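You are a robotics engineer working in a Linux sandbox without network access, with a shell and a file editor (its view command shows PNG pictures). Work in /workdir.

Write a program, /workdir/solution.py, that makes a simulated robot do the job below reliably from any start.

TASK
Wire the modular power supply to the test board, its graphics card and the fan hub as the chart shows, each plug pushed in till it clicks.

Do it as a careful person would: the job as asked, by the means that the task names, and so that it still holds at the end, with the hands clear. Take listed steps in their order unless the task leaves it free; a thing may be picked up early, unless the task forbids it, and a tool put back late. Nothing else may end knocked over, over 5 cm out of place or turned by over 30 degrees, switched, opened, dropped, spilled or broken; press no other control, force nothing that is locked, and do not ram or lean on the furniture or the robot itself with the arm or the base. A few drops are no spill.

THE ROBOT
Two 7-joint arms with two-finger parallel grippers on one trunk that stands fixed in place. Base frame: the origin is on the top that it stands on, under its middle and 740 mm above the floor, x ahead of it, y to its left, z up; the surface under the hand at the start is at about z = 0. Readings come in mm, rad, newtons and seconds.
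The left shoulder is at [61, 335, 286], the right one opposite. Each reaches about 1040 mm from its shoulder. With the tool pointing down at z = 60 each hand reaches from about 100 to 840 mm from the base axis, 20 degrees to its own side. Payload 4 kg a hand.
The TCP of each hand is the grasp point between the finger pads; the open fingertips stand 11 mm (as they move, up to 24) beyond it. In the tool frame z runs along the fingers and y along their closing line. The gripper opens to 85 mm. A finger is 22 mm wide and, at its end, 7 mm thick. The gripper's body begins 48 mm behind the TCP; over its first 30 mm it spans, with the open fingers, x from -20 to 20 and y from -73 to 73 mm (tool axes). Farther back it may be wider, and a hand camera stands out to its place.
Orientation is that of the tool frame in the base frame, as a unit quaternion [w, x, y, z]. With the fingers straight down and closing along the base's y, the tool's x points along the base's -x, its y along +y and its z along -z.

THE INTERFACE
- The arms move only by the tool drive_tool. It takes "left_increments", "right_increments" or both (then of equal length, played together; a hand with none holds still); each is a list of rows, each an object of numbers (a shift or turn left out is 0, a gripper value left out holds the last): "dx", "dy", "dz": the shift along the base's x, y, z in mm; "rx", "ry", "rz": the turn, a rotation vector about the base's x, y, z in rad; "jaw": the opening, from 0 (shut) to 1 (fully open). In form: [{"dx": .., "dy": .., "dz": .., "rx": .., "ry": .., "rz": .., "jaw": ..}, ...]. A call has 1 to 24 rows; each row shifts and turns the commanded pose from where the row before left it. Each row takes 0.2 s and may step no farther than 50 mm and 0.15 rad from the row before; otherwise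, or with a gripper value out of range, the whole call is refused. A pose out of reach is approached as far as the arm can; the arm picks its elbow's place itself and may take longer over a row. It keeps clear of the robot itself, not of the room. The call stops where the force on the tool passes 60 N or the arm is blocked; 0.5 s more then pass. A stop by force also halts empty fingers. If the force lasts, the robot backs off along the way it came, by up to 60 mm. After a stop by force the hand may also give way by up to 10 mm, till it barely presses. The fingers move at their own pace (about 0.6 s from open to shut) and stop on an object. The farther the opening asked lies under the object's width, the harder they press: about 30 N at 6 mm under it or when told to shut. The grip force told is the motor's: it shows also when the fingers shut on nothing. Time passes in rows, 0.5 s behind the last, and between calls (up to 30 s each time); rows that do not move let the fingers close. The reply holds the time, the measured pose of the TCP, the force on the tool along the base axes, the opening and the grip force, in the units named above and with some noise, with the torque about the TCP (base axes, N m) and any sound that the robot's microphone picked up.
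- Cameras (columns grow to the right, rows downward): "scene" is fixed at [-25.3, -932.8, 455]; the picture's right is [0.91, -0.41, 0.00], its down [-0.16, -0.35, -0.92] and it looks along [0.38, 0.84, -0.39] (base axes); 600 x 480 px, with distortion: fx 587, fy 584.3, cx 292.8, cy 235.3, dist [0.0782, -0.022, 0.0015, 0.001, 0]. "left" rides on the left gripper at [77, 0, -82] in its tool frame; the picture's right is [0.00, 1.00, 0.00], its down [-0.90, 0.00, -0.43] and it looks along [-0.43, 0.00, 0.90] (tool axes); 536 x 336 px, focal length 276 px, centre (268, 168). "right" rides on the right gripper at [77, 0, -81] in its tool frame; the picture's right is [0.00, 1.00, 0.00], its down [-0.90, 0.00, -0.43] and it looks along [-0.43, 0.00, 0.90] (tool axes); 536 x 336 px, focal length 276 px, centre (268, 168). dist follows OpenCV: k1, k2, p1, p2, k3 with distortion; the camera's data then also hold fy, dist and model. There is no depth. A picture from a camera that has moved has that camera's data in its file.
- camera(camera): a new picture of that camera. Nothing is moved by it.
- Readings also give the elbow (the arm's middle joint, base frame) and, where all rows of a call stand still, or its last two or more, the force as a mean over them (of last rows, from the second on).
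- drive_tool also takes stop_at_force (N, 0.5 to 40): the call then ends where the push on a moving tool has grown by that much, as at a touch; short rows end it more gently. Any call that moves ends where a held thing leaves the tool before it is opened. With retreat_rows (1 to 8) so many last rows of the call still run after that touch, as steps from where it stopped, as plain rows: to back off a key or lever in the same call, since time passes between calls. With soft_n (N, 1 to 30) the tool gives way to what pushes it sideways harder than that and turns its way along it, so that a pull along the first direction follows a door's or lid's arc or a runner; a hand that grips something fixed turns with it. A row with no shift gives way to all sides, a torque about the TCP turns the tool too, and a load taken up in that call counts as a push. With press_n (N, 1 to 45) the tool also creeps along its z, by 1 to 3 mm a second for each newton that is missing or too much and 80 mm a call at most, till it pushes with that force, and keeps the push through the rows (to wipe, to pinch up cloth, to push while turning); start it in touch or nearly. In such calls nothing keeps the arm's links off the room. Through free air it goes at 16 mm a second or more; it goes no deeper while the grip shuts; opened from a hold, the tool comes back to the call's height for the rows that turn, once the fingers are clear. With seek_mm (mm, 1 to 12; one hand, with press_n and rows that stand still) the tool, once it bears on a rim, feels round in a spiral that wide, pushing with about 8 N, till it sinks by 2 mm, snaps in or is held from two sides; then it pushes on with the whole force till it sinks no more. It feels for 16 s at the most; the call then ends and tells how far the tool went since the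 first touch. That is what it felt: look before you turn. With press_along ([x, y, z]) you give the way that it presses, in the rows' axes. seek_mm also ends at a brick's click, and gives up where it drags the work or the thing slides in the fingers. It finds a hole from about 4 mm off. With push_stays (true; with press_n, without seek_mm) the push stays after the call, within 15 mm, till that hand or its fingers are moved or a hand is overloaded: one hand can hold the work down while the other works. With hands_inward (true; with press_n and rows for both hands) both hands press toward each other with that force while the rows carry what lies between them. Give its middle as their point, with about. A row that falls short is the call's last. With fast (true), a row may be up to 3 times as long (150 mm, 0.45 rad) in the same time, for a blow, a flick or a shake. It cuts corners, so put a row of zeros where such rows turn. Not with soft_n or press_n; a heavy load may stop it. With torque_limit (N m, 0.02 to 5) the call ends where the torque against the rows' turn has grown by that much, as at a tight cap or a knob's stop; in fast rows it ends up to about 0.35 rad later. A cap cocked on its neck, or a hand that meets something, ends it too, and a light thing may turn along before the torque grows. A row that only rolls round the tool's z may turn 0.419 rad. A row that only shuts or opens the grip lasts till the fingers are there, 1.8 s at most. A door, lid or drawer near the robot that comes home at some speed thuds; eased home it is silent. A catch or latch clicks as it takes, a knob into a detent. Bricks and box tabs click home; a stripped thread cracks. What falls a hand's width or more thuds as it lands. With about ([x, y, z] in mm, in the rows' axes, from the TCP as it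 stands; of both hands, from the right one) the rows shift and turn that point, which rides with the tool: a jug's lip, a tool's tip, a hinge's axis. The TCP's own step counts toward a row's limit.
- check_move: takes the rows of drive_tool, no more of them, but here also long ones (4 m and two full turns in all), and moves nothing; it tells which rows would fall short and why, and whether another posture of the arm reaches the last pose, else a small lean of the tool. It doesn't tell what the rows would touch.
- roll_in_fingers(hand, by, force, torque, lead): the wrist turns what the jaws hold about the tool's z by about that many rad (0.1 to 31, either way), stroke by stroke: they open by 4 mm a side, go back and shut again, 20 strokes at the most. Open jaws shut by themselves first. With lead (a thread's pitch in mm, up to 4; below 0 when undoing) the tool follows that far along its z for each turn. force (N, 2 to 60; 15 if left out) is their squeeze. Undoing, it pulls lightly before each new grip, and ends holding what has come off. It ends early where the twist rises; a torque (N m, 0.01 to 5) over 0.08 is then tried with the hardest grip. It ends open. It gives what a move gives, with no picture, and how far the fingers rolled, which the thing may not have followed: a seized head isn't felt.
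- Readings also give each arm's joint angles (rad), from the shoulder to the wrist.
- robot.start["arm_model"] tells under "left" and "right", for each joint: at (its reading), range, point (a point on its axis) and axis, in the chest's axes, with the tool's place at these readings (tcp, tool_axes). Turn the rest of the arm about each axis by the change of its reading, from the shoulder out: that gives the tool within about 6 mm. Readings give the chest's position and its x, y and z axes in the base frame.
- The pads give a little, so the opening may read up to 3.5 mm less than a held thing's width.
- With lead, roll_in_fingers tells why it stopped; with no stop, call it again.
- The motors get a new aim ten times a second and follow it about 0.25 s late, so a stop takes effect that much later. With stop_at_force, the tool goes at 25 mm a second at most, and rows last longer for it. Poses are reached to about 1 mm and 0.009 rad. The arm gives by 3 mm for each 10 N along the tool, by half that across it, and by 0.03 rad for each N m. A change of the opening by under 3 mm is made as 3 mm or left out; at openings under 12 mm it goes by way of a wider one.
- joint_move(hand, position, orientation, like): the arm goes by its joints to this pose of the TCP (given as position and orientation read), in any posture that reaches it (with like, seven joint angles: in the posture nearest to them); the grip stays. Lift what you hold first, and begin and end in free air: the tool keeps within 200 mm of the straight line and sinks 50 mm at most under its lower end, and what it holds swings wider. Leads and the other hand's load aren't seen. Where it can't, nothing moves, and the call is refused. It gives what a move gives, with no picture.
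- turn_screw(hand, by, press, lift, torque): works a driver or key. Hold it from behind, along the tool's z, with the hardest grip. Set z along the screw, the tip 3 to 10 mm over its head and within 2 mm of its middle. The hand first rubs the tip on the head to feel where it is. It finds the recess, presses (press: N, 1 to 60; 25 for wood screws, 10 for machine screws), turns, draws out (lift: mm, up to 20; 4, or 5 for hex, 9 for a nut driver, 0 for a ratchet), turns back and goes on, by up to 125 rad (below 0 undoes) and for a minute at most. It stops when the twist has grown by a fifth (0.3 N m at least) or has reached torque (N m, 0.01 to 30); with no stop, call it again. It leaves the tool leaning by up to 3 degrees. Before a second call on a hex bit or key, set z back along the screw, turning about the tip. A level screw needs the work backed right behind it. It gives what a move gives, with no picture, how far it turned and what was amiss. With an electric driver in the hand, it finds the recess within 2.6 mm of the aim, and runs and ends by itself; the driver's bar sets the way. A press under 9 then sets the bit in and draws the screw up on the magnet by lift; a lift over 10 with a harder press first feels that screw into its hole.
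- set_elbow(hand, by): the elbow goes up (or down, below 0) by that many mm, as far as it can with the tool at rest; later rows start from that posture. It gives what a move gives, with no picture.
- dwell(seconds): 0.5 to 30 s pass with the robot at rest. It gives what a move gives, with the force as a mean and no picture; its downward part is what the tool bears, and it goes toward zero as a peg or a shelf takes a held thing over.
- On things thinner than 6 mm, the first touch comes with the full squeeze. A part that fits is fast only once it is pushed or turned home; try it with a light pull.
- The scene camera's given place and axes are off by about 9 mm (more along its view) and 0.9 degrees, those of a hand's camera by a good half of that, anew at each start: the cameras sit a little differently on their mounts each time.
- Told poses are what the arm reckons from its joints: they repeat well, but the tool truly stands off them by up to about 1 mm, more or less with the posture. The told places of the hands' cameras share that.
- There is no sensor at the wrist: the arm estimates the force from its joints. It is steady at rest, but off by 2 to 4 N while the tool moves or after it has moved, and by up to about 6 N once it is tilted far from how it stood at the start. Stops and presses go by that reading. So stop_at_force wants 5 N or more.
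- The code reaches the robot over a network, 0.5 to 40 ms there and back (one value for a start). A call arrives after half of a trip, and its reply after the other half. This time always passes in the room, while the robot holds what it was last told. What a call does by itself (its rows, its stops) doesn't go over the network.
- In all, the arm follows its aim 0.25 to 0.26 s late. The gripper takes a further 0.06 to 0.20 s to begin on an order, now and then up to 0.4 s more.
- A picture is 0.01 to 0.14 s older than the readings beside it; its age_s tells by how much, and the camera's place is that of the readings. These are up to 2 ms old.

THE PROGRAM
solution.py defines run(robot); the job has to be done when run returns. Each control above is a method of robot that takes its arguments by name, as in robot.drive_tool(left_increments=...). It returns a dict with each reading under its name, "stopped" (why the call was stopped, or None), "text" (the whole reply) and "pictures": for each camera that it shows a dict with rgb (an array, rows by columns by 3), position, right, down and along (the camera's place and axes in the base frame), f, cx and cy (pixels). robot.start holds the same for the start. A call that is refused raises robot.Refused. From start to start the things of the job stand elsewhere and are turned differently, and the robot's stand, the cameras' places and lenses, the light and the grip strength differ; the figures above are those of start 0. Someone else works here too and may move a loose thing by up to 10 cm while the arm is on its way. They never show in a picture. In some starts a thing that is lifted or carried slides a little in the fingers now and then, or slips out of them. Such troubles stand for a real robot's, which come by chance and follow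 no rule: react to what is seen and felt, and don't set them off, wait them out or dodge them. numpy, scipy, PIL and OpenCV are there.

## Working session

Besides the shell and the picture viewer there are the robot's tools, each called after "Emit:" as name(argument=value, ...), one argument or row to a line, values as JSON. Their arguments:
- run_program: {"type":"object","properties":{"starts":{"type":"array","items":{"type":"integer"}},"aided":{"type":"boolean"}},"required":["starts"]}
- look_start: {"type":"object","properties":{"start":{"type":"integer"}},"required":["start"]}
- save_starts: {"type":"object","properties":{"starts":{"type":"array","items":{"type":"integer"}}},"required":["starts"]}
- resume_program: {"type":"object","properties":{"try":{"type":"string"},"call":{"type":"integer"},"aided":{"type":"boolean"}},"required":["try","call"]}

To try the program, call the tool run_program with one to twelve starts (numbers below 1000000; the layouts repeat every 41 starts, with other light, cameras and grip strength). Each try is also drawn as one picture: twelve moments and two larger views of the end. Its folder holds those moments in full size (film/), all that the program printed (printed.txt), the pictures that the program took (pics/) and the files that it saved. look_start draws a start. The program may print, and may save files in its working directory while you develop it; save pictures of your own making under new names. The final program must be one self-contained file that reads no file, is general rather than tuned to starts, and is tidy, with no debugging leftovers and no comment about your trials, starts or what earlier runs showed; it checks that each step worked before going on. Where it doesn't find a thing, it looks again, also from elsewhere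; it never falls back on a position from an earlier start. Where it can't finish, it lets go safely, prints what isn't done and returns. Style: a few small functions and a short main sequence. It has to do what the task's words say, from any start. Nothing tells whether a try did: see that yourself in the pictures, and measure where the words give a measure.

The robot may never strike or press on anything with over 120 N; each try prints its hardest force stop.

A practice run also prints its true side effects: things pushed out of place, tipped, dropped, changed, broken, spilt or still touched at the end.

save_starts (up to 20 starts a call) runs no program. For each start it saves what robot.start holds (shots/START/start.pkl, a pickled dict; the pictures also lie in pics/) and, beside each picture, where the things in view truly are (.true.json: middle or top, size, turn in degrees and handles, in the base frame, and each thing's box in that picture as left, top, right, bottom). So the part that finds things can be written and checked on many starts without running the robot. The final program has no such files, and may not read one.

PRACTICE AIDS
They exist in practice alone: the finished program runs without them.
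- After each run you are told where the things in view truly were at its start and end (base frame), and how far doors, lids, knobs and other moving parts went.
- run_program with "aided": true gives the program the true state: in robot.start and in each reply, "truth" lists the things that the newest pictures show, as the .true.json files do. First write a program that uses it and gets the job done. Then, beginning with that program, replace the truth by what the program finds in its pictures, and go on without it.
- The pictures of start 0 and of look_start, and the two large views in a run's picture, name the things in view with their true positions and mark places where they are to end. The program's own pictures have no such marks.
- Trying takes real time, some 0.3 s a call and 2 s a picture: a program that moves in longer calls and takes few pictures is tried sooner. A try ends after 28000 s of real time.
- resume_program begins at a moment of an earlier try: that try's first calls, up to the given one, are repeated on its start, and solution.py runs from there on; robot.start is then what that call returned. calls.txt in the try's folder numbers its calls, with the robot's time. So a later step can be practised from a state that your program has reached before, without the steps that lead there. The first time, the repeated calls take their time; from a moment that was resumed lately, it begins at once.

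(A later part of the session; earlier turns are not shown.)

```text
    #18 jm l 30.3 [289.1, 169.6, 330.0] e 1.0 q [-0.3, -0.1, -0.9, 1.8, -0.1, 1.4, 2.6] dq 0.05 F [-1.5, -0.2, -0.2] w 85.1  
    #19 snap 5 left
    #20 jm l 33.0 [309.1, 169.7, 326.8] e 0.4 q [-0.5, -0.0, -1.1, 1.8, 0.0, 1.3, 2.0] dq 0.19 F [0.0, -1.1, -0.5] w 85.1  
    #21 jm l 35.6 [320.3, 169.7, 320.0] e 0.4 q [-1.3, -0.2, -1.5, 1.8, -0.2, 1.4, 1.7] dq 0.22 F [-0.4, 0.7, -0.9] w 85.1  
    #22 snap 6 left
    #23 jm l 38.3 [342.7, 174.0, 320.9] e 0.3 q [-1.5, -0.2, -1.7, 1.7, -0.2, 1.4, 1.1] dq 0.1 F [0.4, 0.0, -0.5] w 85.1  
    #24 jm l 41.0 [350.0, 169.8, 319.4] e 0.6 q [-1.6, -0.3, -1.7, 1.7, -0.3, 1.4, 0.4] dq 0.13 F [0.5, -1.0, 1.5] w 85.1  
    #25 snap 7 left
    #26 dr l 42.2 [350.0, 169.9, 319.4] F [0.5, -1.1, 1.5] T [0.36, 0.22, 0.0] w 50.3 0.0   
    #27 snap 8 left
    #28 dr l 43.4 [350.0, 169.9, 319.4] F [0.5, -1.1, 1.5] T [0.37, 0.21, 0.0] w 20.4 0.1   
    #29 snap 9 left

start 9: the program ran to its end; ended at 30 s after 24 calls; force stops 0; side effects: none; picture: runs/012_start9/film.png
truly, at the start (base frame, mm): twenty-four-pin power lead middle [195.0, -414.0, 6.0]; black twenty-four-pin plug middle [259.0, -333.0, 7.0], turned -63.0 degrees; black twenty-four-pin plug middle [298.0, -410.0, 7.0], turned -63.0 degrees; eight-pin power lead middle [120.0, 172.0, 6.0]; white eight-pin plug middle [227.0, 219.0, 8.0], turned -79.0 degrees; six-pin power lead middle [252.0, 222.0, 4.0]; red six-pin plug middle [341.0, 285.0, 7.0], turned -67.0 degrees; red six-pin plug middle [361.0, 239.0, 7.0], turned -68.0 degrees; four-pin power lead middle [330.0, -517.0, 3.0]; blue four-pin plug middle [421.0, -487.0, 7.0], turned -88.0 degrees; blue four-pin plug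 middle [423.0, -541.0, 7.0], turned -88.0 degrees; wiring chart middle [517.0, 139.0, 133.0], turned -94.0 degrees
truly, at the end (base frame, mm): twenty-four-pin power lead middle [195.0, -414.0, 6.0]; black twenty-four-pin plug middle [259.0, -333.0, 7.0], turned -63.0 degrees; black twenty-four-pin plug middle [298.0, -410.0, 7.0], turned -63.0 degrees; eight-pin power lead middle [120.0, 172.0, 6.0]; white eight-pin plug middle [227.0, 219.0, 8.0], turned -79.0 degrees; white eight-pin plug middle [237.0, 171.0, 7.0], turned -78.0 degrees; six-pin power lead middle [252.0, 222.0, 4.0]; red six-pin plug middle [341.0, 285.0, 7.0], turned -67.0 degrees; red six-pin plug middle [361.0, 239.0, 7.0], turned -68.0 degrees; four-pin power lead middle [330.0, -517.0, 3.0]; blue four-pin plug middle [421.0, -487.0, 7.0], turned -88.0 degrees; blue four-pin plug middle [423.0, -541.0, 7.0], turned -88.0 degrees; wiring chart middle [517.0, 139.0, 133.0], turned -94.0 degrees
[[ -1.    -0.    -0.   456.94]
 [ -0.     1.    -0.    88.36]
 [  0.    -0.    -1.   294.95]
 [  0.     0.     0.     1.  ]] [[ -1.    0.    0.  450.9]
 [  0.    1.    0.   89.6]
 [  0.    0.   -1.  297.1]
 [  0.    0.    0.    1. ]]
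    #1 jm r 2.6 [290.1, -250.5, 329.9] e 0.5 q [1.3, -0.2, 0.7, 1.9, 0.2, 1.4, 2.6] dq 0.04 F [0.0, -1.3, -0.9] w 85.3  
    #2 snap 0 right
    #3 jm r 5.0 [302.2, -252.9, 324.7] e 0.4 q [1.2, -0.2, 0.7, 1.9, 0.1, 1.4, 2.0] dq 0.05 F [-0.9, -0.2, 0.3] w 85.3  
    #4 jm r 7.2 [319.5, -249.9, 319.9] e 0.5 q [1.1, -0.1, 0.7, 1.9, 0.1, 1.3, 1.5] dq 0.09 F [-0.9, -1.4, -0.2] w 85.3  
    #5 snap 1 right
    #6 jm r 9.9 [330.6, -252.7, 323.9] e 0.3 q [0.7, -0.1, 0.4, 1.9, 0.1, 1.3, 0.9] dq 0.01 F [-0.5, -0.9, -1.0] w 85.3  
    #7 jm r 12.4 [350.0, -250.6, 319.8] e 0.6 q [0.4, -0.0, 0.2, 1.8, 0.0, 1.3, 0.3] dq 0.17 F [0.1, -1.2, -1.3] w 85.3  
    #8 snap 2 right
    #9 dr r 13.6 [350.0, -250.5, 319.8] F [0.3, -1.1, -1.3] T [0.21, -0.01, 0.04] w 50.0 0.0   
    #10 snap 3 right
    #11 dr r 14.8 [350.0, -250.5, 319.8] F [0.3, -0.9, -1.2] T [0.21, 0.0, 0.05] w 20.4 0.0   
    #12 snap 4 right
    #13 jm l 17.0 [289.8, 169.6, 330.0] e 0.4 q [-0.3, -0.1, -0.9, 1.8, -0.1, 1.4, 2.6] dq 0.06 F [1.9, -0.6, 0.3] w 85.3  
    #14 snap 5 left
    #15 jm l 19.7 [310.0, 169.5, 326.7] e 0.6 q [-0.5, -0.0, -1.0, 1.8, -0.0, 1.3, 2.0] dq 0.21 F [-0.1, -2.3, 0.6] w 85.3  
    #16 jm l 22.4 [320.2, 170.0, 319.9] e 0.2 q [-1.3, -0.2, -1.5, 1.8, -0.2, 1.4, 1.7] dq 0.22 F [3.4, 0.0, -0.5] w 85.3  
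    #17 snap 6 left
    #18 jm l 25.1 [342.7, 174.6, 321.3] e 0.6 q [-1.5, -0.2, -1.7, 1.7, -0.3, 1.4, 1.1] dq 0.11 F [1.9, 1.4, -0.6] w 85.3  
    #19 jm l 27.8 [349.6, 170.0, 320.1] e 0.4 q [-1.6, -0.3, -1.7, 1.7, -0.3, 1.4, 0.4] dq 0.13 F [2.6, -0.2, 1.5] w 85.3  
    #20 snap 7 left
    #21 dr l 29.0 [349.6, 170.0, 320.1] F [2.6, -0.2, 1.5] T [0.06, 0.32, 0.06] w 50.3 0.0   
    #22 snap 8 left
    #23 dr l 30.2 [349.6, 170.0, 320.0] F [2.5, -0.1, 1.5] T [0.06, 0.31, 0.05] w 20.4 0.2   
    #24 snap 9 left

start 12: the program ran to its end; ended at 46 s after 30 calls; force stops 0; side effects: none; picture: runs/012_start12/film.png
truly, at the start (base frame, mm): twenty-four-pin power lead middle [209.0, -324.0, 8.0]; black twenty-four-pin plug middle [302.0, -273.0, 7.0], turned -89.0 degrees; black twenty-four-pin plug middle [304.0, -359.0, 7.0], turned -89.0 degrees; eight-pin power lead middle [218.0, 149.0, 4.0]; white eight-pin plug middle [333.0, 168.0, 7.0], turned -94.0 degrees; white eight-pin plug middle [330.0, 116.0, 7.0], turned -94.0 degrees; six-pin power lead middle [120.0, 231.0, 4.0]; red six-pin plug middle [228.0, 252.0, 7.0], turned -92.0 degrees; red six-pin plug middle [226.0, 202.0, 7.0], turned -92.0 degrees; four-pin power lead middle [359.0, -431.0, 3.0]; blue four-pin plug middle [455.0, -441.0, 7.0], turned -117.0 degrees; blue four-pin plug middle [431.0, -490.0, 7.0], turned -117.0 degrees; wiring chart middle [521.0, 175.0, 133.0], turned -87.0 degrees
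truly, at the end (base frame, mm): twenty-four-pin power lead middle [209.0, -324.0, 8.0]; black twenty-four-pin plug middle [302.0, -273.0, 7.0], turned -89.0 degrees; black twenty-four-pin plug middle [304.0, -359.0, 7.0], turned -89.0 degrees; eight-pin power lead middle [218.0, 149.0, 4.0]; white eight-pin plug middle [333.0, 168.0, 7.0], turned -94.0 degrees; white eight-pin plug middle [330.0, 116.0, 7.0], turned -94.0 degrees; six-pin power lead middle [120.0, 231.0, 4.0]; red six-pin plug middle [228.0, 252.0, 7.0], turned -92.0 degrees; red six-pin plug middle [226.0, 202.0, 7.0], turned -92.0 degrees; four-pin power lead middle [359.0, -431.0, 3.0]; blue four-pin plug middle [455.0, -441.0, 7.0], turned -117.0 degrees; blue four-pin plug middle [431.0, -490.0, 7.0], turned -117.0 degrees; wiring chart middle [521.0, 175.0, 133.0], turned -87.0 degrees
.2, 1.5, -2.6] dq 0.14 F [0.6, 0.8, -0.1] w 85.2  
    #2 jm r 4.6 [323.3, -329.9, 410.1] e 0.3 q [-0.8, -0.3, -0.4, 1.8, -0.3, 1.5, -2.6] dq 0.02 F [0.9, 1.6, -0.3] w 85.2  
    #3 jm r 6.8 [290.1, -250.1, 330.0] e 0.1 q [-1.3, -0.5, -1.0, 1.9, -0.4, 1.6, -2.7] dq 0.03 F [-0.9, 0.7, 2.7] w 85.2  
    #4 snap 0 right
    #5 jm r 9.9 [286.5, -267.1, 318.2] e 0.7 q [-1.4, -0.3, -1.2, 1.9, -0.3, 1.5, -1.9] dq 0.05 F [1.1, 0.0, -0.4] w 85.2  
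    #6 jm r 12.9 [283.4, -272.0, 307.1] e 0.4 q [-1.5, -0.2, -1.5, 1.9, -0.1, 1.5, -1.1] dq 0.15 F [-0.3, -0.3, 1.6] w 85.2  
    #7 jm r 16.4 [288.3, -271.9, 303.0] e 0.7 q [-1.6, -0.1, -1.6, 1.9, -0.1, 1.5, -0.2] dq 0.21 F [2.2, -0.6, 0.7] w 85.2  
    #8 jm r 19.6 [301.6, -264.3, 305.4] e 0.6 q [-1.6, -0.0, -1.8, 1.9, 0.0, 1.4, 0.7] dq 0.25 F [-2.4, 0.5, -0.2] w 85.2  
    #9 jm r 22.1 [319.8, -250.2, 319.6] e 0.5 q [-1.3, 0.3, -1.9, 1.9, 0.3, 1.4, 1.3] dq 0.14 F [-1.5, 1.0, 0.5] w 85.2  
    #10 snap 1 right
    #11 jm r 24.7 [337.5, -253.9, 311.9] e 0.5 q [-1.1, 0.2, -1.6, 1.8, 0.2, 1.4, 0.7] dq 0.21 F [-2.8, -1.0, -0.2] w 85.2  
    #12 jm r 26.8 [349.8, -250.0, 320.2] e 0.3 q [-1.0, 0.1, -1.3, 1.8, 0.1, 1.3, 0.2] dq 0.22 F [1.7, 1.1, -0.3] w 85.2  
    #13 snap 2 right
    #14 dr r 27.9 [349.8, -250.0, 320.2] F [1.8, 1.2, -0.4] T [-0.26, 0.36, 0.16] w 50.0 0.1   
    #15 snap 3 right
    #16 dr r 29.1 [349.7, -250.0, 320.1] F [1.7, 1.2, -0.4] T [-0.25, 0.34, 0.17] w 20.0 0.0   
    #17 snap 4 right
    #18 jm l 31.1 [317.6, -34.1, 456.4] e 0.6 q [0.4, 0.2, -0.6, 1.2, -0.1, 1.5, 2.4] dq 0.02 F [0.6, -1.6, 0.5] w 85.2  
    #19 jm l 33.6 [290.3, 170.5, 329.9] e 0.6 q [-0.3, -0.1, -0.9, 1.8, -0.1, 1.4, 2.6] dq 0.05 F [-0.8, -1.9, 0.8] w 85.2  
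    #20 snap 5 left
    #21 jm l 36.3 [309.8, 169.6, 326.8] e 0.5 q [-0.6, -0.0, -1.1, 1.8, -0.0, 1.3, 2.0] dq 0.16 F [0.7, 0.7, 0.2] w 85.2  
    #22 jm l 38.6 [320.0, 169.9, 319.6] e 0.4 q [-1.3, -0.2, -1.5, 1.8, -0.2, 1.4, 1.7] dq 0.22 F [-0.2, -1.2, 1.4] w 85.2  
    #23 snap 6 left
    #24 jm l 41.3 [342.9, 174.7, 320.8] e 0.5 q [-1.5, -0.3, -1.7, 1.7, -0.3, 1.4, 1.1] dq 0.12 F [-0.5, -0.5, 0.9] w 85.2  
    #25 jm l 44.0 [350.0, 170.3, 320.3] e 0.4 q [-1.6, -0.3, -1.7, 1.7, -0.3, 1.4, 0.4] dq 0.12 F [-0.3, -1.3, 1.2] w 85.2  
    #26 snap 7 left
    #27 dr l 45.0 [349.9, 170.3, 320.3] F [-0.3, -1.3, 1.1] T [0.1, 0.07, -0.14] w 50.4 0.0   
    #28 snap 8 left
    #29 dr l 46.1 [349.9, 170.3, 320.3] F [-0.4, -1.4, 1.4] T [0.11, 0.07, -0.13] w 20.4 0.1   
    #30 snap 9 left

start 14: the program ran to its end; ended at 32 s after 26 calls; force stops 0; side effects: none; picture: runs/012_start14/film.png
truly, at the start (base frame, mm): twenty-four-pin power lead middle [293.0, -353.0, 6.0]; black twenty-four-pin plug middle [341.0, -261.0, 7.0], turned -52.0 degrees; black twenty-four-pin plug middle [394.0, -330.0, 7.0], turned -52.0 degrees; eight-pin power lead middle [304.0, 304.0, 8.0]; white eight-pin plug middle [404.0, 256.0, 7.0], turned -129.0 degrees; white eight-pin plug middle [395.0, 230.0, 7.0], turned -119.0 degrees; six-pin power lead middle [263.0, 337.0, 4.0]; red six-pin plug middle [363.0, 382.0, 7.0], turned -80.0 degrees; red six-pin plug middle [371.0, 342.0, 7.0], turned -73.0 degrees; four-pin power lead middle [459.0, -361.0, 3.0]; blue four-pin plug middle [550.0, -323.0, 7.0], turned -95.0 degrees; blue four-pin plug middle [546.0, -377.0, 7.0], turned -95.0 degrees; wiring chart middle [592.0, 204.0, 133.0], turned -84.0 degrees
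truly, at the end (base frame, mm): twenty-four-pin power lead middle [293.0, -353.0, 6.0]; black twenty-four-pin plug middle [341.0, -261.0, 7.0], turned -52.0 degrees; black twenty-four-pin plug middle [394.0, -330.0, 7.0], turned -52.0 degrees; eight-pin power lead middle [304.0, 304.0, 8.0]; white eight-pin plug middle [404.0, 256.0, 7.0], turned -129.0 degrees; white eight-pin plug middle [395.0, 230.0, 7.0], turned -119.0 degrees; six-pin power lead middle [263.0, 337.0, 4.0]; red six-pin plug middle [363.0, 382.0, 7.0], turned -80.0 degrees; red six-pin plug middle [371.0, 342.0, 7.0], turned -73.0 degrees; four-pin power lead middle [459.0, -361.0, 3.0]; blue four-pin plug middle [550.0, -323.0, 7.0], turned -95.0 degrees; blue four-pin plug middle [546.0, -377.0, 7.0], turned -95.0 degrees; wiring chart middle [592.0, 204.0, 133.0], turned -84.0 degrees
[[ -1.    -0.     0.   430.67]
 [ -0.     1.    -0.   192.43]
 [ -0.    -0.    -1.   374.97]
 [  0.     0.     0.     1.  ]] [[ -1.    0.    0.  416.9]
 [  0.    1.    0.  193.2]
 [  0.    0.   -1.  378.1]
 [  0.    0.    0.    1. ]]
    #1 jm r 2.1 [395.3, -247.9, 350.9] e 0.3 q [-1.0, 0.4, -1.6, 1.6, 0.4, 1.5, 2.4] dq 0.08 F [-0.4, 0.2, -0.8] w 85.1  
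    #2 jm r 4.0 [289.5, -249.9, 329.8] e 0.5 q [-1.5, 0.3, -2.1, 1.9, 0.3, 1.4, 2.4] dq 0.14 F [0.7, 1.4, 0.2] w 85.1  
    #3 snap 0 right
    #4 jm r 6.1 [310.9, -255.1, 328.1] e 0.6 q [-1.6, 0.2, -2.1, 1.9, 0.2, 1.4, 2.0] dq 0.17 F [-1.7, 2.0, -0.2] w 85.1  
    #5 jm r 8.0 [319.8, -250.2, 319.9] e 0.3 q [-1.8, 0.1, -2.1, 1.9, 0.1, 1.3, 1.5] dq 0.22 F [-1.1, 1.9, 1.3] w 85.1  
    #6 snap 1 right
    #7 jm r 10.1 [342.1, -257.3, 311.6] e 0.4 q [-1.6, -0.1, -1.6, 1.8, -0.1, 1.3, 1.2] dq 0.24 F [-2.1, 2.7, -0.8] w 85.1  
    #8 jm r 12.8 [350.2, -250.2, 319.9] e 0.3 q [-1.5, -0.2, -1.6, 1.8, -0.2, 1.4, 0.5] dq 0.28 F [-2.7, 1.3, 1.1] w 85.1  
    #9 snap 2 right
    #10 dr r 13.9 [350.2, -250.2, 319.9] F [-2.7, 1.2, 1.1] T [-0.24, -0.41, -0.01] w 50.4 0.0   
    #11 snap 3 right
    #12 dr r 14.9 [350.2, -250.2, 319.9] F [-2.7, 1.1, 1.1] T [-0.24, -0.41, -0.01] w 20.3 0.1   
    #13 snap 4 right
    #14 jm l 17.5 [320.2, 50.6, 427.1] e 1.1 q [-0.3, -0.4, -0.9, 1.8, -0.1, 1.0, 2.7] dq 0.08 F [3.3, -1.5, -0.7] w 85.1  
    #15 jm l 19.2 [289.6, 170.1, 330.1] e 0.4 q [-0.3, -0.1, -0.9, 1.8, -0.1, 1.4, 2.6] dq 0.05 F [1.8, -1.9, 0.7] w 85.1  
    #16 snap 5 left
    #17 jm l 21.8 [309.6, 169.5, 327.0] e 0.4 q [-0.5, 0.0, -1.1, 1.8, 0.0, 1.3, 2.0] dq 0.17 F [1.6, -0.9, 0.5] w 85.1  
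    #18 jm l 24.0 [320.0, 170.4, 320.1] e 0.4 q [-1.3, -0.2, -1.5, 1.8, -0.2, 1.4, 1.7] dq 0.21 F [3.6, -1.0, -0.7] w 85.1  
    #19 snap 6 left
    #20 jm l 26.6 [342.2, 174.4, 320.5] e 0.7 q [-1.5, -0.2, -1.7, 1.7, -0.2, 1.4, 1.1] dq 0.11 F [0.0, -1.5, 1.6] w 85.1  
    #21 jm l 29.3 [349.7, 169.5, 319.6] e 0.7 q [-1.6, -0.3, -1.7, 1.7, -0.3, 1.4, 0.4] dq 0.12 F [3.3, -1.9, -0.9] w 85.1  
    #22 snap 7 left
    #23 dr l 30.5 [349.7, 169.5, 319.5] F [3.3, -1.9, -0.9] T [0.24, 0.52, 0.09] w 50.4 0.0   
    #24 snap 8 left
    #25 dr l 31.6 [349.7, 169.5, 319.5] F [3.3, -1.9, -1.0] T [0.24, 0.52, 0.09] w 20.3 0.0   
    #26 snap 9 left

start 17: the program ran to its end; ended at 30 s after 24 calls; force stops 0; side effects: none; picture: runs/012_start17/film.png
truly, at the start (base frame, mm): twenty-four-pin power lead middle [307.0, -302.0, 6.0]; black twenty-four-pin plug middle [374.0, -223.0, 7.0], turned -65.0 degrees; black twenty-four-pin plug middle [411.0, -301.0, 7.0], turned -65.0 degrees; eight-pin power lead middle [239.0, 295.0, 6.0]; white eight-pin plug middle [357.0, 275.0, 7.0], turned -109.0 degrees; white eight-pin plug middle [333.0, 232.0, 7.0], turned -109.0 degrees; six-pin power lead middle [341.0, 289.0, 4.0]; red six-pin plug middle [451.0, 292.0, 7.0], turned -102.0 degrees; red six-pin plug middle [441.0, 243.0, 7.0], turned -102.0 degrees; four-pin power lead middle [324.0, -460.0, 3.0]; blue four-pin plug middle [419.0, -469.0, 7.0], turned -112.0 degrees; blue four-pin plug middle [399.0, -519.0, 7.0], turned -112.0 degrees; wiring chart middle [611.0, 227.0, 133.0], turned -93.0 degrees
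truly, at the end (base frame, mm): twenty-four-pin power lead middle [307.0, -302.0, 6.0]; black twenty-four-pin plug middle [374.0, -223.0, 7.0], turned -65.0 degrees; black twenty-four-pin plug middle [411.0, -301.0, 7.0], turned -65.0 degrees; eight-pin power lead middle [239.0, 295.0, 6.0]; white eight-pin plug middle [357.0, 275.0, 7.0], turned -109.0 degrees; white eight-pin plug middle [333.0, 232.0, 7.0], turned -109.0 degrees; six-pin power lead middle [341.0, 289.0, 4.0]; red six-pin plug middle [451.0, 292.0, 7.0], turned -102.0 degrees; red six-pin plug middle [441.0, 243.0, 7.0], turned -102.0 degrees; four-pin power lead middle [324.0, -460.0, 3.0]; blue four-pin plug middle [419.0, -469.0, 7.0], turned -112.0 degrees; blue four-pin plug middle [399.0, -519.0, 7.0], turned -112.0 degrees; wiring chart middle [611.0, 227.0, 133.0], turned -93.0 degrees
[[ -1.    -0.     0.   443.15]
 [ -0.     1.     0.   148.27]
 [ -0.     0.    -1.   334.18]
 [  0.     0.     0.     1.  ]] [[ -1.   -0.    0.  434.4]
 [  0.    1.    0.  149.7]
 [ -0.    0.   -1.  336.3]
 [  0.    0.    0.    1. ]]
    #1 jm r 2.7 [289.8, -249.7, 330.2] e 0.4 q [0.9, -0.2, 0.4, 1.9, 0.1, 1.4, 2.7] dq 0.03 F [1.2, -1.0, 0.7] w 85.0  
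    #2 snap 0 right
    #3 jm r 5.0 [302.5, -250.5, 327.2] e 0.6 q [0.6, -0.1, 0.2, 1.9, 0.0, 1.4, 2.2] dq 0.01 F [-2.1, -1.2, 0.3] w 85.0  
    #4 jm r 7.3 [319.5, -249.5, 320.2] e 0.7 q [0.4, -0.1, 0.1, 1.9, 0.0, 1.3, 1.6] dq 0.07 F [-0.7, -1.4, 0.9] w 85.0  
    #5 snap 1 right
    #6 jm r 10.0 [334.2, -250.5, 320.2] e 0.4 q [0.3, -0.0, 0.0, 1.9, 0.0, 1.3, 0.9] dq 0.01 F [-0.1, -0.8, 1.4] w 85.0  
    #7 jm r 12.7 [349.8, -249.7, 320.0] e 0.4 q [0.3, -0.0, 0.0, 1.8, -0.0, 1.3, 0.3] dq 0.04 F [-1.8, -0.4, 1.3] w 85.0  
    #8 snap 2 right
    #9 dr r 13.8 [349.8, -249.7, 319.9] F [-1.9, -0.5, 1.3] T [-0.16, -0.17, -0.11] w 50.3 0.1   
    #10 snap 3 right
    #11 dr r 14.9 [349.8, -249.7, 319.9] F [-1.8, -0.4, 1.3] T [-0.18, -0.17, -0.11] w 20.3 0.0   
    #12 snap 4 right
    #13 jm l 16.8 [289.6, 170.2, 329.7] e 0.5 q [-0.3, -0.1, -0.9, 1.8, -0.1, 1.4, 2.6] dq 0.06 F [0.4, 0.9, 0.0] w 85.0  
    #14 snap 5 left
    #15 jm l 19.4 [309.6, 169.7, 327.0] e 0.6 q [-0.5, -0.0, -1.1, 1.8, 0.0, 1.3, 2.0] dq 0.2 F [-0.8, 0.3, -0.7] w 85.0  
    #16 jm l 22.0 [320.0, 169.5, 320.6] e 0.8 q [-1.3, -0.2, -1.5, 1.8, -0.2, 1.4, 1.7] dq 0.22 F [1.2, 2.2, -0.6] w 85.0  
    #17 snap 6 left
    #18 jm l 24.6 [342.5, 173.8, 321.2] e 0.7 q [-1.5, -0.2, -1.7, 1.7, -0.2, 1.4, 1.1] dq 0.11 F [-2.0, 1.9, -2.1] w 85.0  
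    #19 jm l 27.3 [350.3, 169.5, 320.2] e 0.6 q [-1.6, -0.3, -1.7, 1.7, -0.3, 1.4, 0.4] dq 0.12 F [0.0, 0.6, -0.1] w 85.0  
    #20 snap 7 left
    #21 dr l 28.4 [350.3, 169.5, 320.2] F [-0.1, 0.7, 0.0] T [-0.03, 0.06, -0.13] w 50.3 0.1   
    #22 snap 8 left
    #23 dr l 29.5 [350.3, 169.5, 320.1] F [0.0, 0.8, 0.0] T [-0.05, 0.09, -0.11] w 20.3 0.0   
    #24 snap 9 left

start 20: the program ran to its end; ended at 31 s after 25 calls; force stops 0; side effects: none; picture: runs/012_start20/film.png
truly, at the start (base frame, mm): twenty-four-pin power lead middle [265.0, -249.0, 6.0]; black twenty-four-pin plug middle [355.0, -200.0, 7.0], turned -86.0 degrees; black twenty-four-pin plug middle [363.0, -280.0, 7.0], turned -83.0 degrees; eight-pin power lead middle [317.0, 358.0, 9.0]; white eight-pin plug middle [399.0, 274.0, 7.0], turned -146.0 degrees; white eight-pin plug middle [347.0, 242.0, 7.0], turned -156.0 degrees; six-pin power lead middle [294.0, 371.0, 4.0]; red six-pin plug middle [401.0, 403.0, 7.0], turned -86.0 degrees; red six-pin plug middle [400.0, 368.0, 7.0], turned -79.0 degrees; four-pin power lead middle [384.0, -542.0, 3.0]; blue four-pin plug middle [438.0, -463.0, 7.0], turned -51.0 degrees; blue four-pin plug middle [472.0, -505.0, 7.0], turned -51.0 degrees; wiring chart middle [625.0, 205.0, 133.0], turned -95.0 degrees
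truly, at the end (base frame, mm): twenty-four-pin power lead middle [265.0, -249.0, 6.0]; black twenty-four-pin plug middle [355.0, -200.0, 7.0], turned -86.0 degrees; black twenty-four-pin plug middle [363.0, -280.0, 7.0], turned -83.0 degrees; eight-pin power lead middle [317.0, 358.0, 9.0]; white eight-pin plug middle [399.0, 274.0, 7.0], turned -146.0 degrees; white eight-pin plug middle [347.0, 242.0, 7.0], turned -156.0 degrees; six-pin power lead middle [294.0, 371.0, 4.0]; red six-pin plug middle [401.0, 403.0, 7.0], turned -86.0 degrees; red six-pin plug middle [400.0, 368.0, 7.0], turned -79.0 degrees; four-pin power lead middle [384.0, -542.0, 3.0]; blue four-pin plug middle [438.0, -463.0, 7.0], turned -51.0 degrees; blue four-pin plug middle [472.0, -505.0, 7.0], turned -51.0 degrees; wiring chart middle [625.0, 205.0, 133.0], turned -95.0 degrees
[[ -1.     0.    -0.   443.52]
 [  0.     1.    -0.   140.74]
 [  0.    -0.    -1.   347.38]
 [  0.     0.     0.     1.  ]] [[ -1.    0.   -0.  436.7]
 [  0.    1.    0.  142.1]
 [  0.    0.   -1.  349. ]
 [  0.    0.    0.    1. ]]
    #1 jm r 2.4 [361.6, -203.5, 354.3] e 0.2 q [0.3, 0.1, -0.2, 1.7, 0.1, 1.5, 2.6] dq 0.04 F [1.7, 0.8, 0.7] w 85.2  
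    #2 jm r 4.7 [289.9, -250.4, 329.7] e 0.5 q [0.9, -0.2, 0.4, 1.9, 0.1, 1.4, 2.7] dq 0.03 F [1.0, -1.2, -0.2] w 85.2  
    #3 snap 0 right
    #4 jm r 7.0 [302.3, -251.3, 327.4] e 0.6 q [0.6, -0.1, 0.2, 1.9, 0.0, 1.4, 2.2] dq 0.01 F [0.0, 0.6, 0.1] w 85.2  
    #5 jm r 9.2 [320.2, -249.8, 319.8] e 0.3 q [0.4, -0.1, 0.1, 1.9, 0.0, 1.3, 1.6] dq 0.09 F [-0.7, 0.2, 1.1] w 85.2  
    #6 snap 1 right
    #7 jm r 12.0 [334.7, -250.3, 320.9] e 0.7 q [0.3, -0.0, 0.1, 1.9, 0.0, 1.3, 0.9] dq 0.02 F [0.4, -0.8, 0.1] w 85.2  
    #8 jm r 14.7 [350.4, -250.0, 320.1] e 0.4 q [0.3, -0.0, 0.1, 1.8, -0.0, 1.3, 0.3] dq 0.06 F [-0.1, -1.1, -0.2] w 85.2  
    #9 snap 2 right
    #10 dr r 15.8 [350.4, -250.0, 320.1] F [-0.1, -1.0, -0.3] T [-0.03, -0.02, 0.06] w 50.4 0.0   
    #11 snap 3 right
    #12 dr r 16.9 [350.4, -249.9, 320.1] F [-0.1, -1.0, -0.3] T [-0.02, -0.02, 0.06] w 20.4 0.1   
    #13 snap 4 right
    #14 jm l 18.8 [289.9, 170.8, 329.6] e 0.9 q [-0.3, -0.1, -0.9, 1.8, -0.1, 1.4, 2.6] dq 0.06 F [-1.8, -0.7, -0.3] w 85.2  
    #15 snap 5 left
    #16 jm l 21.4 [309.9, 170.3, 326.7] e 0.3 q [-0.6, -0.0, -1.1, 1.8, -0.0, 1.3, 2.0] dq 0.15 F [0.1, -0.8, -1.4] w 85.2  
    #17 jm l 23.7 [319.7, 169.5, 320.1] e 0.6 q [-1.3, -0.2, -1.5, 1.8, -0.2, 1.4, 1.7] dq 0.22 F [0.2, -0.4, -0.4] w 85.2  
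    #18 snap 6 left
    #19 jm l 26.3 [341.9, 173.8, 321.3] e 0.5 q [-1.5, -0.2, -1.7, 1.7, -0.2, 1.4, 1.1] dq 0.11 F [-0.7, -0.3, 0.2] w 85.2  
    #20 jm l 29.1 [349.6, 170.1, 319.7] e 0.5 q [-1.6, -0.3, -1.7, 1.7, -0.3, 1.4, 0.4] dq 0.12 F [-0.2, 0.1, -1.1] w 85.2  
    #21 snap 7 left
    #22 dr l 30.2 [349.6, 170.1, 319.7] F [-0.3, 0.2, -1.0] T [0.1, -0.13, 0.05] w 50.4 0.1   
    #23 snap 8 left
    #24 dr l 31.3 [349.6, 170.1, 319.7] F [-0.2, 0.1, -1.0] T [0.11, -0.11, 0.05] w 20.4 0.0   
    #25 snap 9 left

start 21: the program ran to its end; ended at 46 s after 30 calls; force stops 0; side effects: none; picture: runs/012_start21/film.png
truly, at the start (base frame, mm): twenty-four-pin power lead middle [138.0, -218.0, 14.0]; black twenty-four-pin plug middle [240.0, -225.0, 7.0], turned -119.0 degrees; black twenty-four-pin plug middle [198.0, -301.0, 7.0], turned -119.0 degrees; eight-pin power lead middle [84.0, 223.0, 4.0]; white eight-pin plug middle [201.0, 223.0, 7.0], turned -103.0 degrees; six-pin power lead middle [219.0, 310.0, 4.0]; red six-pin plug middle [320.0, 267.0, 7.0], turned -126.0 degrees; red six-pin plug middle [290.0, 227.0, 7.0], turned -126.0 degrees; four-pin power lead middle [211.0, -439.0, 3.0]; blue four-pin plug middle [293.0, -390.0, 7.0], turned -75.0 degrees; blue four-pin plug middle [306.0, -442.0, 7.0], turned -75.0 degrees; wiring chart middle [492.0, 173.0, 133.0], turned -88.0 degrees
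truly, at the end (base frame, mm): twenty-four-pin power lead middle [138.0, -218.0, 14.0]; black twenty-four-pin plug middle [240.0, -225.0, 7.0], turned -119.0 degrees; black twenty-four-pin plug middle [198.0, -301.0, 7.0], turned -119.0 degrees; eight-pin power lead middle [84.0, 223.0, 4.0]; white eight-pin plug middle [201.0, 223.0, 7.0], turned -103.0 degrees; white eight-pin plug middle [189.0, 172.0, 7.0], turned -103.0 degrees; six-pin power lead middle [219.0, 310.0, 4.0]; red six-pin plug middle [320.0, 267.0, 7.0], turned -126.0 degrees; red six-pin plug middle [290.0, 227.0, 7.0], turned -126.0 degrees; four-pin power lead middle [211.0, -439.0, 3.0]; blue four-pin plug middle [293.0, -390.0, 7.0], turned -75.0 degrees; blue four-pin plug middle [306.0, -442.0, 7.0], turned -75.0 degrees; wiring chart middle [492.0, 173.0, 133.0], turned -88.0 degrees
 1.3, 1.6, -0.3, 1.4, -2.6] dq 0.04 F [1.8, -3.9, -0.8] w 85.1  
    #2 jm r 4.6 [370.7, -317.2, 313.2] e 0.6 q [1.3, 0.5, 1.8, 1.8, -0.4, 1.5, -2.6] dq 0.09 F [1.7, -2.0, -2.7] w 85.1  
    #3 jm r 6.6 [290.6, -250.0, 329.8] e 0.6 q [1.8, 0.6, 2.3, 1.9, -0.4, 1.6, -2.6] dq 0.12 F [2.0, -3.0, -1.9] w 85.1  
    #4 snap 0 right
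    #5 jm r 10.0 [265.7, -275.5, 316.6] e 0.6 q [1.8, 0.5, 2.2, 2.0, -0.3, 1.6, -1.7] dq 0.11 F [0.9, 0.2, -0.9] w 85.1  
    #6 jm r 12.8 [266.4, -282.4, 305.5] e 0.1 q [1.8, 0.3, 2.0, 2.0, -0.2, 1.5, -1.0] dq 0.14 F [-0.2, -2.9, 0.7] w 85.1  
    #7 jm r 16.0 [277.6, -281.4, 300.0] e 0.5 q [1.9, 0.2, 1.9, 1.9, -0.1, 1.5, -0.1] dq 0.27 F [1.3, -1.4, 0.6] w 85.1  
    #8 jm r 18.3 [296.2, -271.3, 302.8] e 0.6 q [1.6, -0.2, 1.2, 1.9, 0.2, 1.4, 0.4] dq 0.13 F [0.7, -3.5, -1.6] w 85.1  
    #9 jm r 21.4 [320.1, -250.3, 319.9] e 0.3 q [1.7, -0.3, 1.1, 1.9, 0.3, 1.4, 1.3] dq 0.07 F [1.8, -2.9, -1.9] w 85.1  
    #10 snap 1 right
    #11 jm r 23.7 [330.8, -254.7, 315.8] e 0.2 q [1.6, -0.2, 1.2, 1.9, 0.2, 1.3, 0.7] dq 0.11 F [-0.7, -1.7, 0.0] w 85.1  
    #12 jm r 26.2 [349.4, -249.8, 319.8] e 0.7 q [1.6, -0.1, 1.3, 1.9, 0.1, 1.3, 0.1] dq 0.16 F [-0.4, -1.9, -3.2] w 85.1  
    #13 snap 2 right
    #14 dr r 27.7 [349.4, -249.8, 319.8] F [-0.4, -2.0, -3.1] T [0.22, -0.01, -0.08] w 50.0 0.1   
    #15 snap 3 right
    #16 dr r 28.9 [349.4, -249.8, 319.8] F [-0.3, -1.9, -3.1] T [0.23, 0.02, -0.07] w 20.0 0.0   
    #17 snap 4 right
    #18 jm l 31.1 [375.7, -22.5, 435.0] e 0.5 q [0.4, 0.2, -0.4, 1.3, -0.2, 1.4, 2.6] dq 0.01 F [0.1, 1.9, 0.0] w 85.1  
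    #19 jm l 33.6 [289.6, 170.3, 329.7] e 0.6 q [-0.3, -0.1, -0.8, 1.8, -0.1, 1.4, 2.6] dq 0.07 F [-1.0, 1.6, 0.7] w 85.1  
    #20 snap 5 left
    #21 jm l 36.3 [309.7, 169.3, 326.9] e 0.4 q [-0.5, 0.0, -1.0, 1.8, 0.0, 1.3, 2.0] dq 0.21 F [-1.0, 1.4, 0.6] w 85.1  
    #22 jm l 39.0 [319.8, 170.3, 320.3] e 0.5 q [-1.3, -0.2, -1.5, 1.8, -0.2, 1.4, 1.7] dq 0.22 F [-1.5, 1.4, 0.0] w 85.1  
    #23 snap 6 left
    #24 jm l 41.6 [342.1, 174.9, 320.9] e 0.4 q [-1.5, -0.3, -1.7, 1.7, -0.3, 1.4, 1.1] dq 0.11 F [-1.3, 0.1, -0.6] w 85.1  
    #25 jm l 44.3 [349.7, 170.0, 320.0] e 0.3 q [-1.6, -0.2, -1.8, 1.7, -0.2, 1.4, 0.4] dq 0.12 F [-1.0, 1.3, 0.6] w 85.1  
    #26 snap 7 left
    #27 dr l 45.5 [349.7, 170.0, 319.9] F [-1.0, 1.1, 0.6] T [-0.22, -0.11, 0.06] w 50.3 0.1   
    #28 snap 8 left
    #29 dr l 46.4 [349.7, 169.9, 319.9] F [-1.0, 1.1, 0.6] T [-0.22, -0.12, 0.06] w 20.4 0.1   
    #30 snap 9 left

start 25: the program ran to its end; ended at 47 s after 31 calls; force stops 0; side effects: none; picture: runs/012_start25/film.png
truly, at the start (base frame, mm): twenty-four-pin power lead middle [190.0, -407.0, 6.0]; black twenty-four-pin plug middle [252.0, -324.0, 7.0], turned -61.0 degrees; black twenty-four-pin plug middle [293.0, -400.0, 7.0], turned -61.0 degrees; eight-pin power lead middle [87.0, 176.0, 4.0]; white eight-pin plug middle [203.0, 162.0, 7.0], turned -110.0 degrees; six-pin power lead middle [201.0, 285.0, 4.0]; red six-pin plug middle [309.0, 303.0, 7.0], turned -93.0 degrees; red six-pin plug middle [306.0, 253.0, 7.0], turned -93.0 degrees; four-pin power lead middle [334.0, -470.0, 3.0]; blue four-pin plug middle [428.0, -497.0, 7.0], turned -127.0 degrees; blue four-pin plug middle [395.0, -540.0, 7.0], turned -127.0 degrees; wiring chart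 middle [456.0, 100.0, 133.0], turned -91.0 degrees
truly, at the end (base frame, mm): twenty-four-pin power lead middle [190.0, -407.0, 6.0]; black twenty-four-pin plug middle [252.0, -324.0, 7.0], turned -61.0 degrees; black twenty-four-pin plug middle [293.0, -400.0, 7.0], turned -61.0 degrees; eight-pin power lead middle [87.0, 176.0, 4.0]; white eight-pin plug middle [203.0, 162.0, 7.0], turned -110.0 degrees; white eight-pin plug middle [185.0, 113.0, 7.0], turned -110.0 degrees; six-pin power lead middle [201.0, 285.0, 4.0]; red six-pin plug middle [309.0, 303.0, 7.0], turned -93.0 degrees; red six-pin plug middle [306.0, 253.0, 7.0], turned -93.0 degrees; four-pin power lead middle [334.0, -470.0, 3.0]; blue four-pin plug middle [428.0, -497.0, 7.0], turned -127.0 degrees; blue four-pin plug middle [395.0, -540.0, 7.0], turned -127.0 degrees; wiring chart middle [456.0, 100.0, 133.0], turned -91.0 degrees
 0.4, 1.8, 1.9, -0.3, 1.5, -2.6] dq 0.11 F [-0.6, -0.8, 0.7] w 85.1  
    #3 jm r 6.3 [289.9, -249.5, 329.4] e 0.8 q [1.8, 0.6, 2.3, 1.9, -0.4, 1.6, -2.6] dq 0.11 F [-1.0, 0.7, 1.3] w 85.1  
    #4 snap 0 right
    #5 jm r 9.7 [265.4, -275.2, 317.0] e 0.4 q [1.8, 0.5, 2.2, 2.0, -0.3, 1.6, -1.7] dq 0.12 F [-0.3, -0.1, -0.4] w 85.1  
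    #6 jm r 12.6 [266.3, -281.8, 305.4] e 0.4 q [1.8, 0.3, 2.0, 2.0, -0.2, 1.5, -1.0] dq 0.15 F [-2.3, 0.4, 1.5] w 85.1  
    #7 jm r 15.7 [277.2, -282.1, 299.7] e 0.5 q [1.9, 0.2, 1.8, 1.9, -0.1, 1.5, -0.1] dq 0.25 F [-0.8, 0.7, 0.9] w 85.1  
    #8 jm r 18.1 [296.7, -271.1, 303.0] e 0.3 q [1.7, -0.2, 1.2, 1.9, 0.2, 1.4, 0.4] dq 0.12 F [-2.6, 0.4, -0.3] w 85.1  
    #9 jm r 21.1 [319.9, -249.9, 320.1] e 0.2 q [1.7, -0.3, 1.1, 1.9, 0.3, 1.4, 1.3] dq 0.08 F [-0.6, -0.8, -0.2] w 85.1  
    #10 snap 1 right
    #11 jm r 23.5 [331.2, -254.7, 315.7] e 0.4 q [1.6, -0.2, 1.2, 1.9, 0.2, 1.3, 0.7] dq 0.11 F [-2.5, -0.5, 0.6] w 85.1  
    #12 jm r 25.9 [350.2, -250.2, 320.1] e 0.3 q [1.7, -0.1, 1.3, 1.9, 0.1, 1.3, 0.1] dq 0.14 F [-2.9, -0.3, 0.3] w 85.1  
    #13 snap 2 right
    #14 dr r 27.1 [350.2, -250.3, 320.0] F [-2.9, -0.2, 0.3] T [0.22, -0.44, 0.23] w 50.2 0.0   
    #15 snap 3 right
    #16 dr r 28.2 [350.2, -250.2, 320.0] F [-2.9, -0.3, 0.4] T [0.22, -0.43, 0.23] w 20.1 0.0   
    #17 snap 4 right
    #18 jm l 30.3 [331.9, -24.1, 470.4] e 0.6 q [0.4, 0.2, -0.3, 1.2, -0.2, 1.5, 2.5] dq 0.02 F [-0.5, 0.1, -0.6] w 85.1  
    #19 jm l 32.0 [324.5, 74.7, 408.3] e 0.8 q [0.1, 0.0, -0.6, 1.5, -0.1, 1.4, 2.6] dq 0.04 F [0.2, 1.0, 1.0] w 85.1  
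    #20 jm l 33.7 [290.1, 170.5, 329.3] e 0.9 q [-0.3, -0.1, -0.8, 1.8, -0.0, 1.4, 2.6] dq 0.08 F [0.1, -0.2, 0.6] w 85.1  
    #21 snap 5 left
    #22 jm l 36.4 [309.6, 170.0, 327.0] e 0.1 q [-0.5, -0.0, -1.0, 1.8, 0.0, 1.3, 2.0] dq 0.23 F [-0.7, -0.2, 0.7] w 85.1  
    #23 jm l 39.1 [319.7, 170.4, 319.5] e 0.7 q [-1.3, -0.2, -1.5, 1.8, -0.2, 1.4, 1.7] dq 0.22 F [0.1, 0.7, 0.4] w 85.1  
    #24 snap 6 left
    #25 jm l 41.8 [342.3, 175.2, 321.1] e 0.3 q [-1.5, -0.2, -1.7, 1.7, -0.2, 1.4, 1.1] dq 0.11 F [-0.9, 0.2, 0.6] w 85.1  
    #26 jm l 44.5 [350.0, 170.0, 319.9] e 0.1 q [-1.6, -0.3, -1.7, 1.7, -0.3, 1.4, 0.4] dq 0.12 F [-0.5, 0.1, 0.7] w 85.1  
    #27 snap 7 left
    #28 dr l 45.6 [350.1, 170.0, 319.8] F [-0.6, 0.1, 0.8] T [0.12, -0.1, -0.09] w 50.5 0.1   
    #29 snap 8 left
    #30 dr l 46.8 [350.1, 169.9, 319.8] F [-0.5, 0.1, 0.8] T [0.11, -0.07, -0.08] w 20.5 0.0   
    #31 snap 9 left

start 26: the program ran to its end; ended at 39 s after 28 calls; force stops 0; side effects: none; picture: runs/012_start26/film.png
truly, at the start (base frame, mm): twenty-four-pin power lead middle [412.0, -258.0, 6.0]; black twenty-four-pin plug middle [499.0, -206.0, 7.0], turned -80.0 degrees; black twenty-four-pin plug middle [513.0, -290.0, 7.0], turned -80.0 degrees; eight-pin power lead middle [308.0, 341.0, 4.0]; white eight-pin plug middle [424.0, 353.0, 7.0], turned -97.0 degrees; white eight-pin plug middle [418.0, 301.0, 7.0], turned -97.0 degrees; six-pin power lead middle [324.0, 482.0, 4.0]; red six-pin plug middle [431.0, 504.0, 7.0], turned -91.0 degrees; red six-pin plug middle [430.0, 455.0, 7.0], turned -91.0 degrees; four-pin power lead middle [322.0, -324.0, 3.0]; blue four-pin plug middle [417.0, -317.0, 7.0], turned -102.0 degrees; blue four-pin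 plug middle [405.0, -370.0, 7.0], turned -102.0 degrees; wiring chart middle [600.0, 310.0, 133.0], turned -85.0 degrees
truly, at the end (base frame, mm): twenty-four-pin power lead middle [412.0, -258.0, 6.0]; black twenty-four-pin plug middle [499.0, -206.0, 7.0], turned -80.0 degrees; black twenty-four-pin plug middle [513.0, -290.0, 7.0], turned -80.0 degrees; eight-pin power lead middle [308.0, 341.0, 4.0]; white eight-pin plug middle [424.0, 353.0, 7.0], turned -97.0 degrees; white eight-pin plug middle [418.0, 301.0, 7.0], turned -97.0 degrees; six-pin power lead middle [324.0, 482.0, 4.0]; red six-pin plug middle [431.0, 504.0, 7.0], turned -91.0 degrees; red six-pin plug middle [430.0, 455.0, 7.0], turned -91.0 degrees; four-pin power lead middle [322.0, -324.0, 3.0]; blue four-pin plug middle [417.0, -317.0, 7.0], turned -102.0 degrees; blue four-pin plug middle [405.0, -370.0, 7.0], turned -102.0 degrees; wiring chart middle [600.0, 310.0, 133.0], turned -85.0 degrees
.     0.   406.81]
 [ -0.     1.    -0.   370.08]
 [ -0.    -0.    -1.   356.35]
 [  0.     0.     0.     1.  ]] [[ -1.   -0.    0.  409.1]
 [ -0.    1.    0.  358.1]
 [ -0.    0.   -1.  363.6]
 [  0.    0.    0.    1. ]]
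    #1 jm r 2.5 [289.5, -250.0, 329.7] e 0.6 q [0.9, -0.2, 0.4, 1.9, 0.1, 1.4, 2.7] dq 0.03 F [-1.3, 2.9, 0.4] w 85.3  
    #2 snap 0 right
    #3 jm r 4.8 [302.4, -250.6, 327.3] e 0.7 q [0.6, -0.1, 0.2, 1.9, 0.0, 1.4, 2.2] dq 0.01 F [-1.9, 1.4, 0.1] w 85.3  
    #4 jm r 7.1 [320.2, -249.6, 319.5] e 0.7 q [0.3, -0.1, 0.0, 1.9, 0.0, 1.3, 1.6] dq 0.01 F [-0.8, 1.2, 2.9] w 85.3  
    #5 snap 1 right
    #6 jm r 9.9 [335.1, -250.1, 320.2] e 0.3 q [0.3, -0.0, -0.0, 1.9, 0.0, 1.3, 0.9] dq 0.02 F [1.2, 3.0, -1.2] w 85.3  
    #7 jm r 12.6 [350.2, -250.4, 320.2] e 0.5 q [0.2, -0.0, -0.0, 1.8, -0.0, 1.3, 0.3] dq 0.03 F [-1.7, 0.8, 2.5] w 85.3  
    #8 snap 2 right
    #9 dr r 13.7 [350.2, -250.4, 320.2] F [-1.7, 0.7, 2.5] T [-0.22, -0.43, -0.1] w 50.0 0.1   
    #10 snap 3 right
    #11 dr r 14.9 [350.2, -250.4, 320.2] F [-1.6, 0.8, 2.5] T [-0.21, -0.42, -0.09] w 20.0 0.0   
    #12 snap 4 right
    #13 jm l 17.1 [309.8, 237.8, 320.3] e 1.0 q [2.2, -0.2, 1.3, 1.9, 0.5, 1.5, 2.2] dq 0.1 F [0.8, 2.1, 0.3] w 85.3  
    #14 jm l 19.3 [227.8, 216.4, 250.8] e 0.8 q [2.5, 0.4, 1.6, 2.2, 0.2, 1.2, 2.1] dq 0.09 F [1.6, 2.0, 0.2] w 85.3  
    #15 jm l 21.6 [218.8, 247.2, 214.1] e 0.3 q [2.7, 1.0, 1.8, 2.5, -0.1, 0.9, 2.0] dq 0.11 F [0.1, 2.3, -0.6] w 85.3  
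    #16 jm l 23.4 [227.0, 166.7, 274.0] e 0.7 q [2.8, 0.6, 2.1, 2.2, -0.1, 1.1, 2.3] dq 0.1 F [0.1, 2.2, 0.0] w 85.3  
    #17 jm l 25.5 [290.2, 170.3, 330.2] e 0.4 q [2.6, 0.2, 2.3, 1.9, -0.1, 1.4, 2.8] dq 0.15 F [-0.9, 3.1, -3.4] w 85.3  
    #18 snap 5 left
    #19 jm l 27.8 [304.5, 182.4, 323.4] e 0.9 q [2.4, 0.2, 2.1, 1.9, -0.2, 1.4, 2.3] dq 0.14 F [-1.1, 2.5, -1.3] w 85.3  
    #20 jm l 31.5 [320.0, 169.9, 319.6] e 0.4 q [2.0, -0.1, 1.3, 1.8, 0.1, 1.3, 1.2] dq 0.3 F [-0.7, 2.2, 1.4] w 85.3  
    #21 snap 6 left
    #22 jm l 34.0 [317.9, 94.0, 311.3] e 0.7 q [1.7, 0.2, 1.0, 1.7, -0.0, 1.3, 0.7] dq 0.07 F [-0.8, 2.4, -0.3] w 85.3  
    #23 jm l 36.4 [349.6, 170.3, 320.0] e 0.5 q [1.4, 0.1, 1.0, 1.8, -0.1, 1.3, 0.1] dq 0.05 F [-0.6, 0.2, -2.3] w 85.3  
    #24 snap 7 left
    #25 dr l 37.5 [349.5, 170.2, 320.0] F [-0.7, 1.0, -2.6] T [-0.19, -0.29, 0.12] w 50.5 0.1   
    #26 snap 8 left
    #27 dr l 38.9 [349.5, 170.2, 320.0] F [-0.7, 1.1, -2.5] T [-0.2, -0.29, 0.13] w 20.5 0.1   
    #28 snap 9 left

start 38: the program ran to its end; ended at 31 s after 26 calls; force stops 0; side effects: none; picture: runs/012_start38/film.png
truly, at the start (base frame, mm): twenty-four-pin power lead middle [225.0, -320.0, 6.0]; black twenty-four-pin plug middle [329.0, -320.0, 7.0], turned -115.0 degrees; black twenty-four-pin plug middle [293.0, -398.0, 7.0], turned -115.0 degrees; eight-pin power lead middle [295.0, 366.0, 6.0]; white eight-pin plug middle [377.0, 299.0, 7.0], turned 61.0 degrees; white eight-pin plug middle [328.0, 255.0, 7.0], turned 12.0 degrees; six-pin power lead middle [351.0, 252.0, 9.0]; red six-pin plug middle [460.0, 298.0, 9.0], turned -77.0 degrees; red six-pin plug middle [443.0, 178.0, 7.0], turned -122.0 degrees; four-pin power lead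 middle [406.0, -370.0, 3.0]; blue four-pin plug middle [500.0, -352.0, 7.0], turned -95.0 degrees; blue four-pin plug middle [495.0, -406.0, 7.0], turned -95.0 degrees; wiring chart middle [569.0, 172.0, 133.0], turned -96.0 degrees
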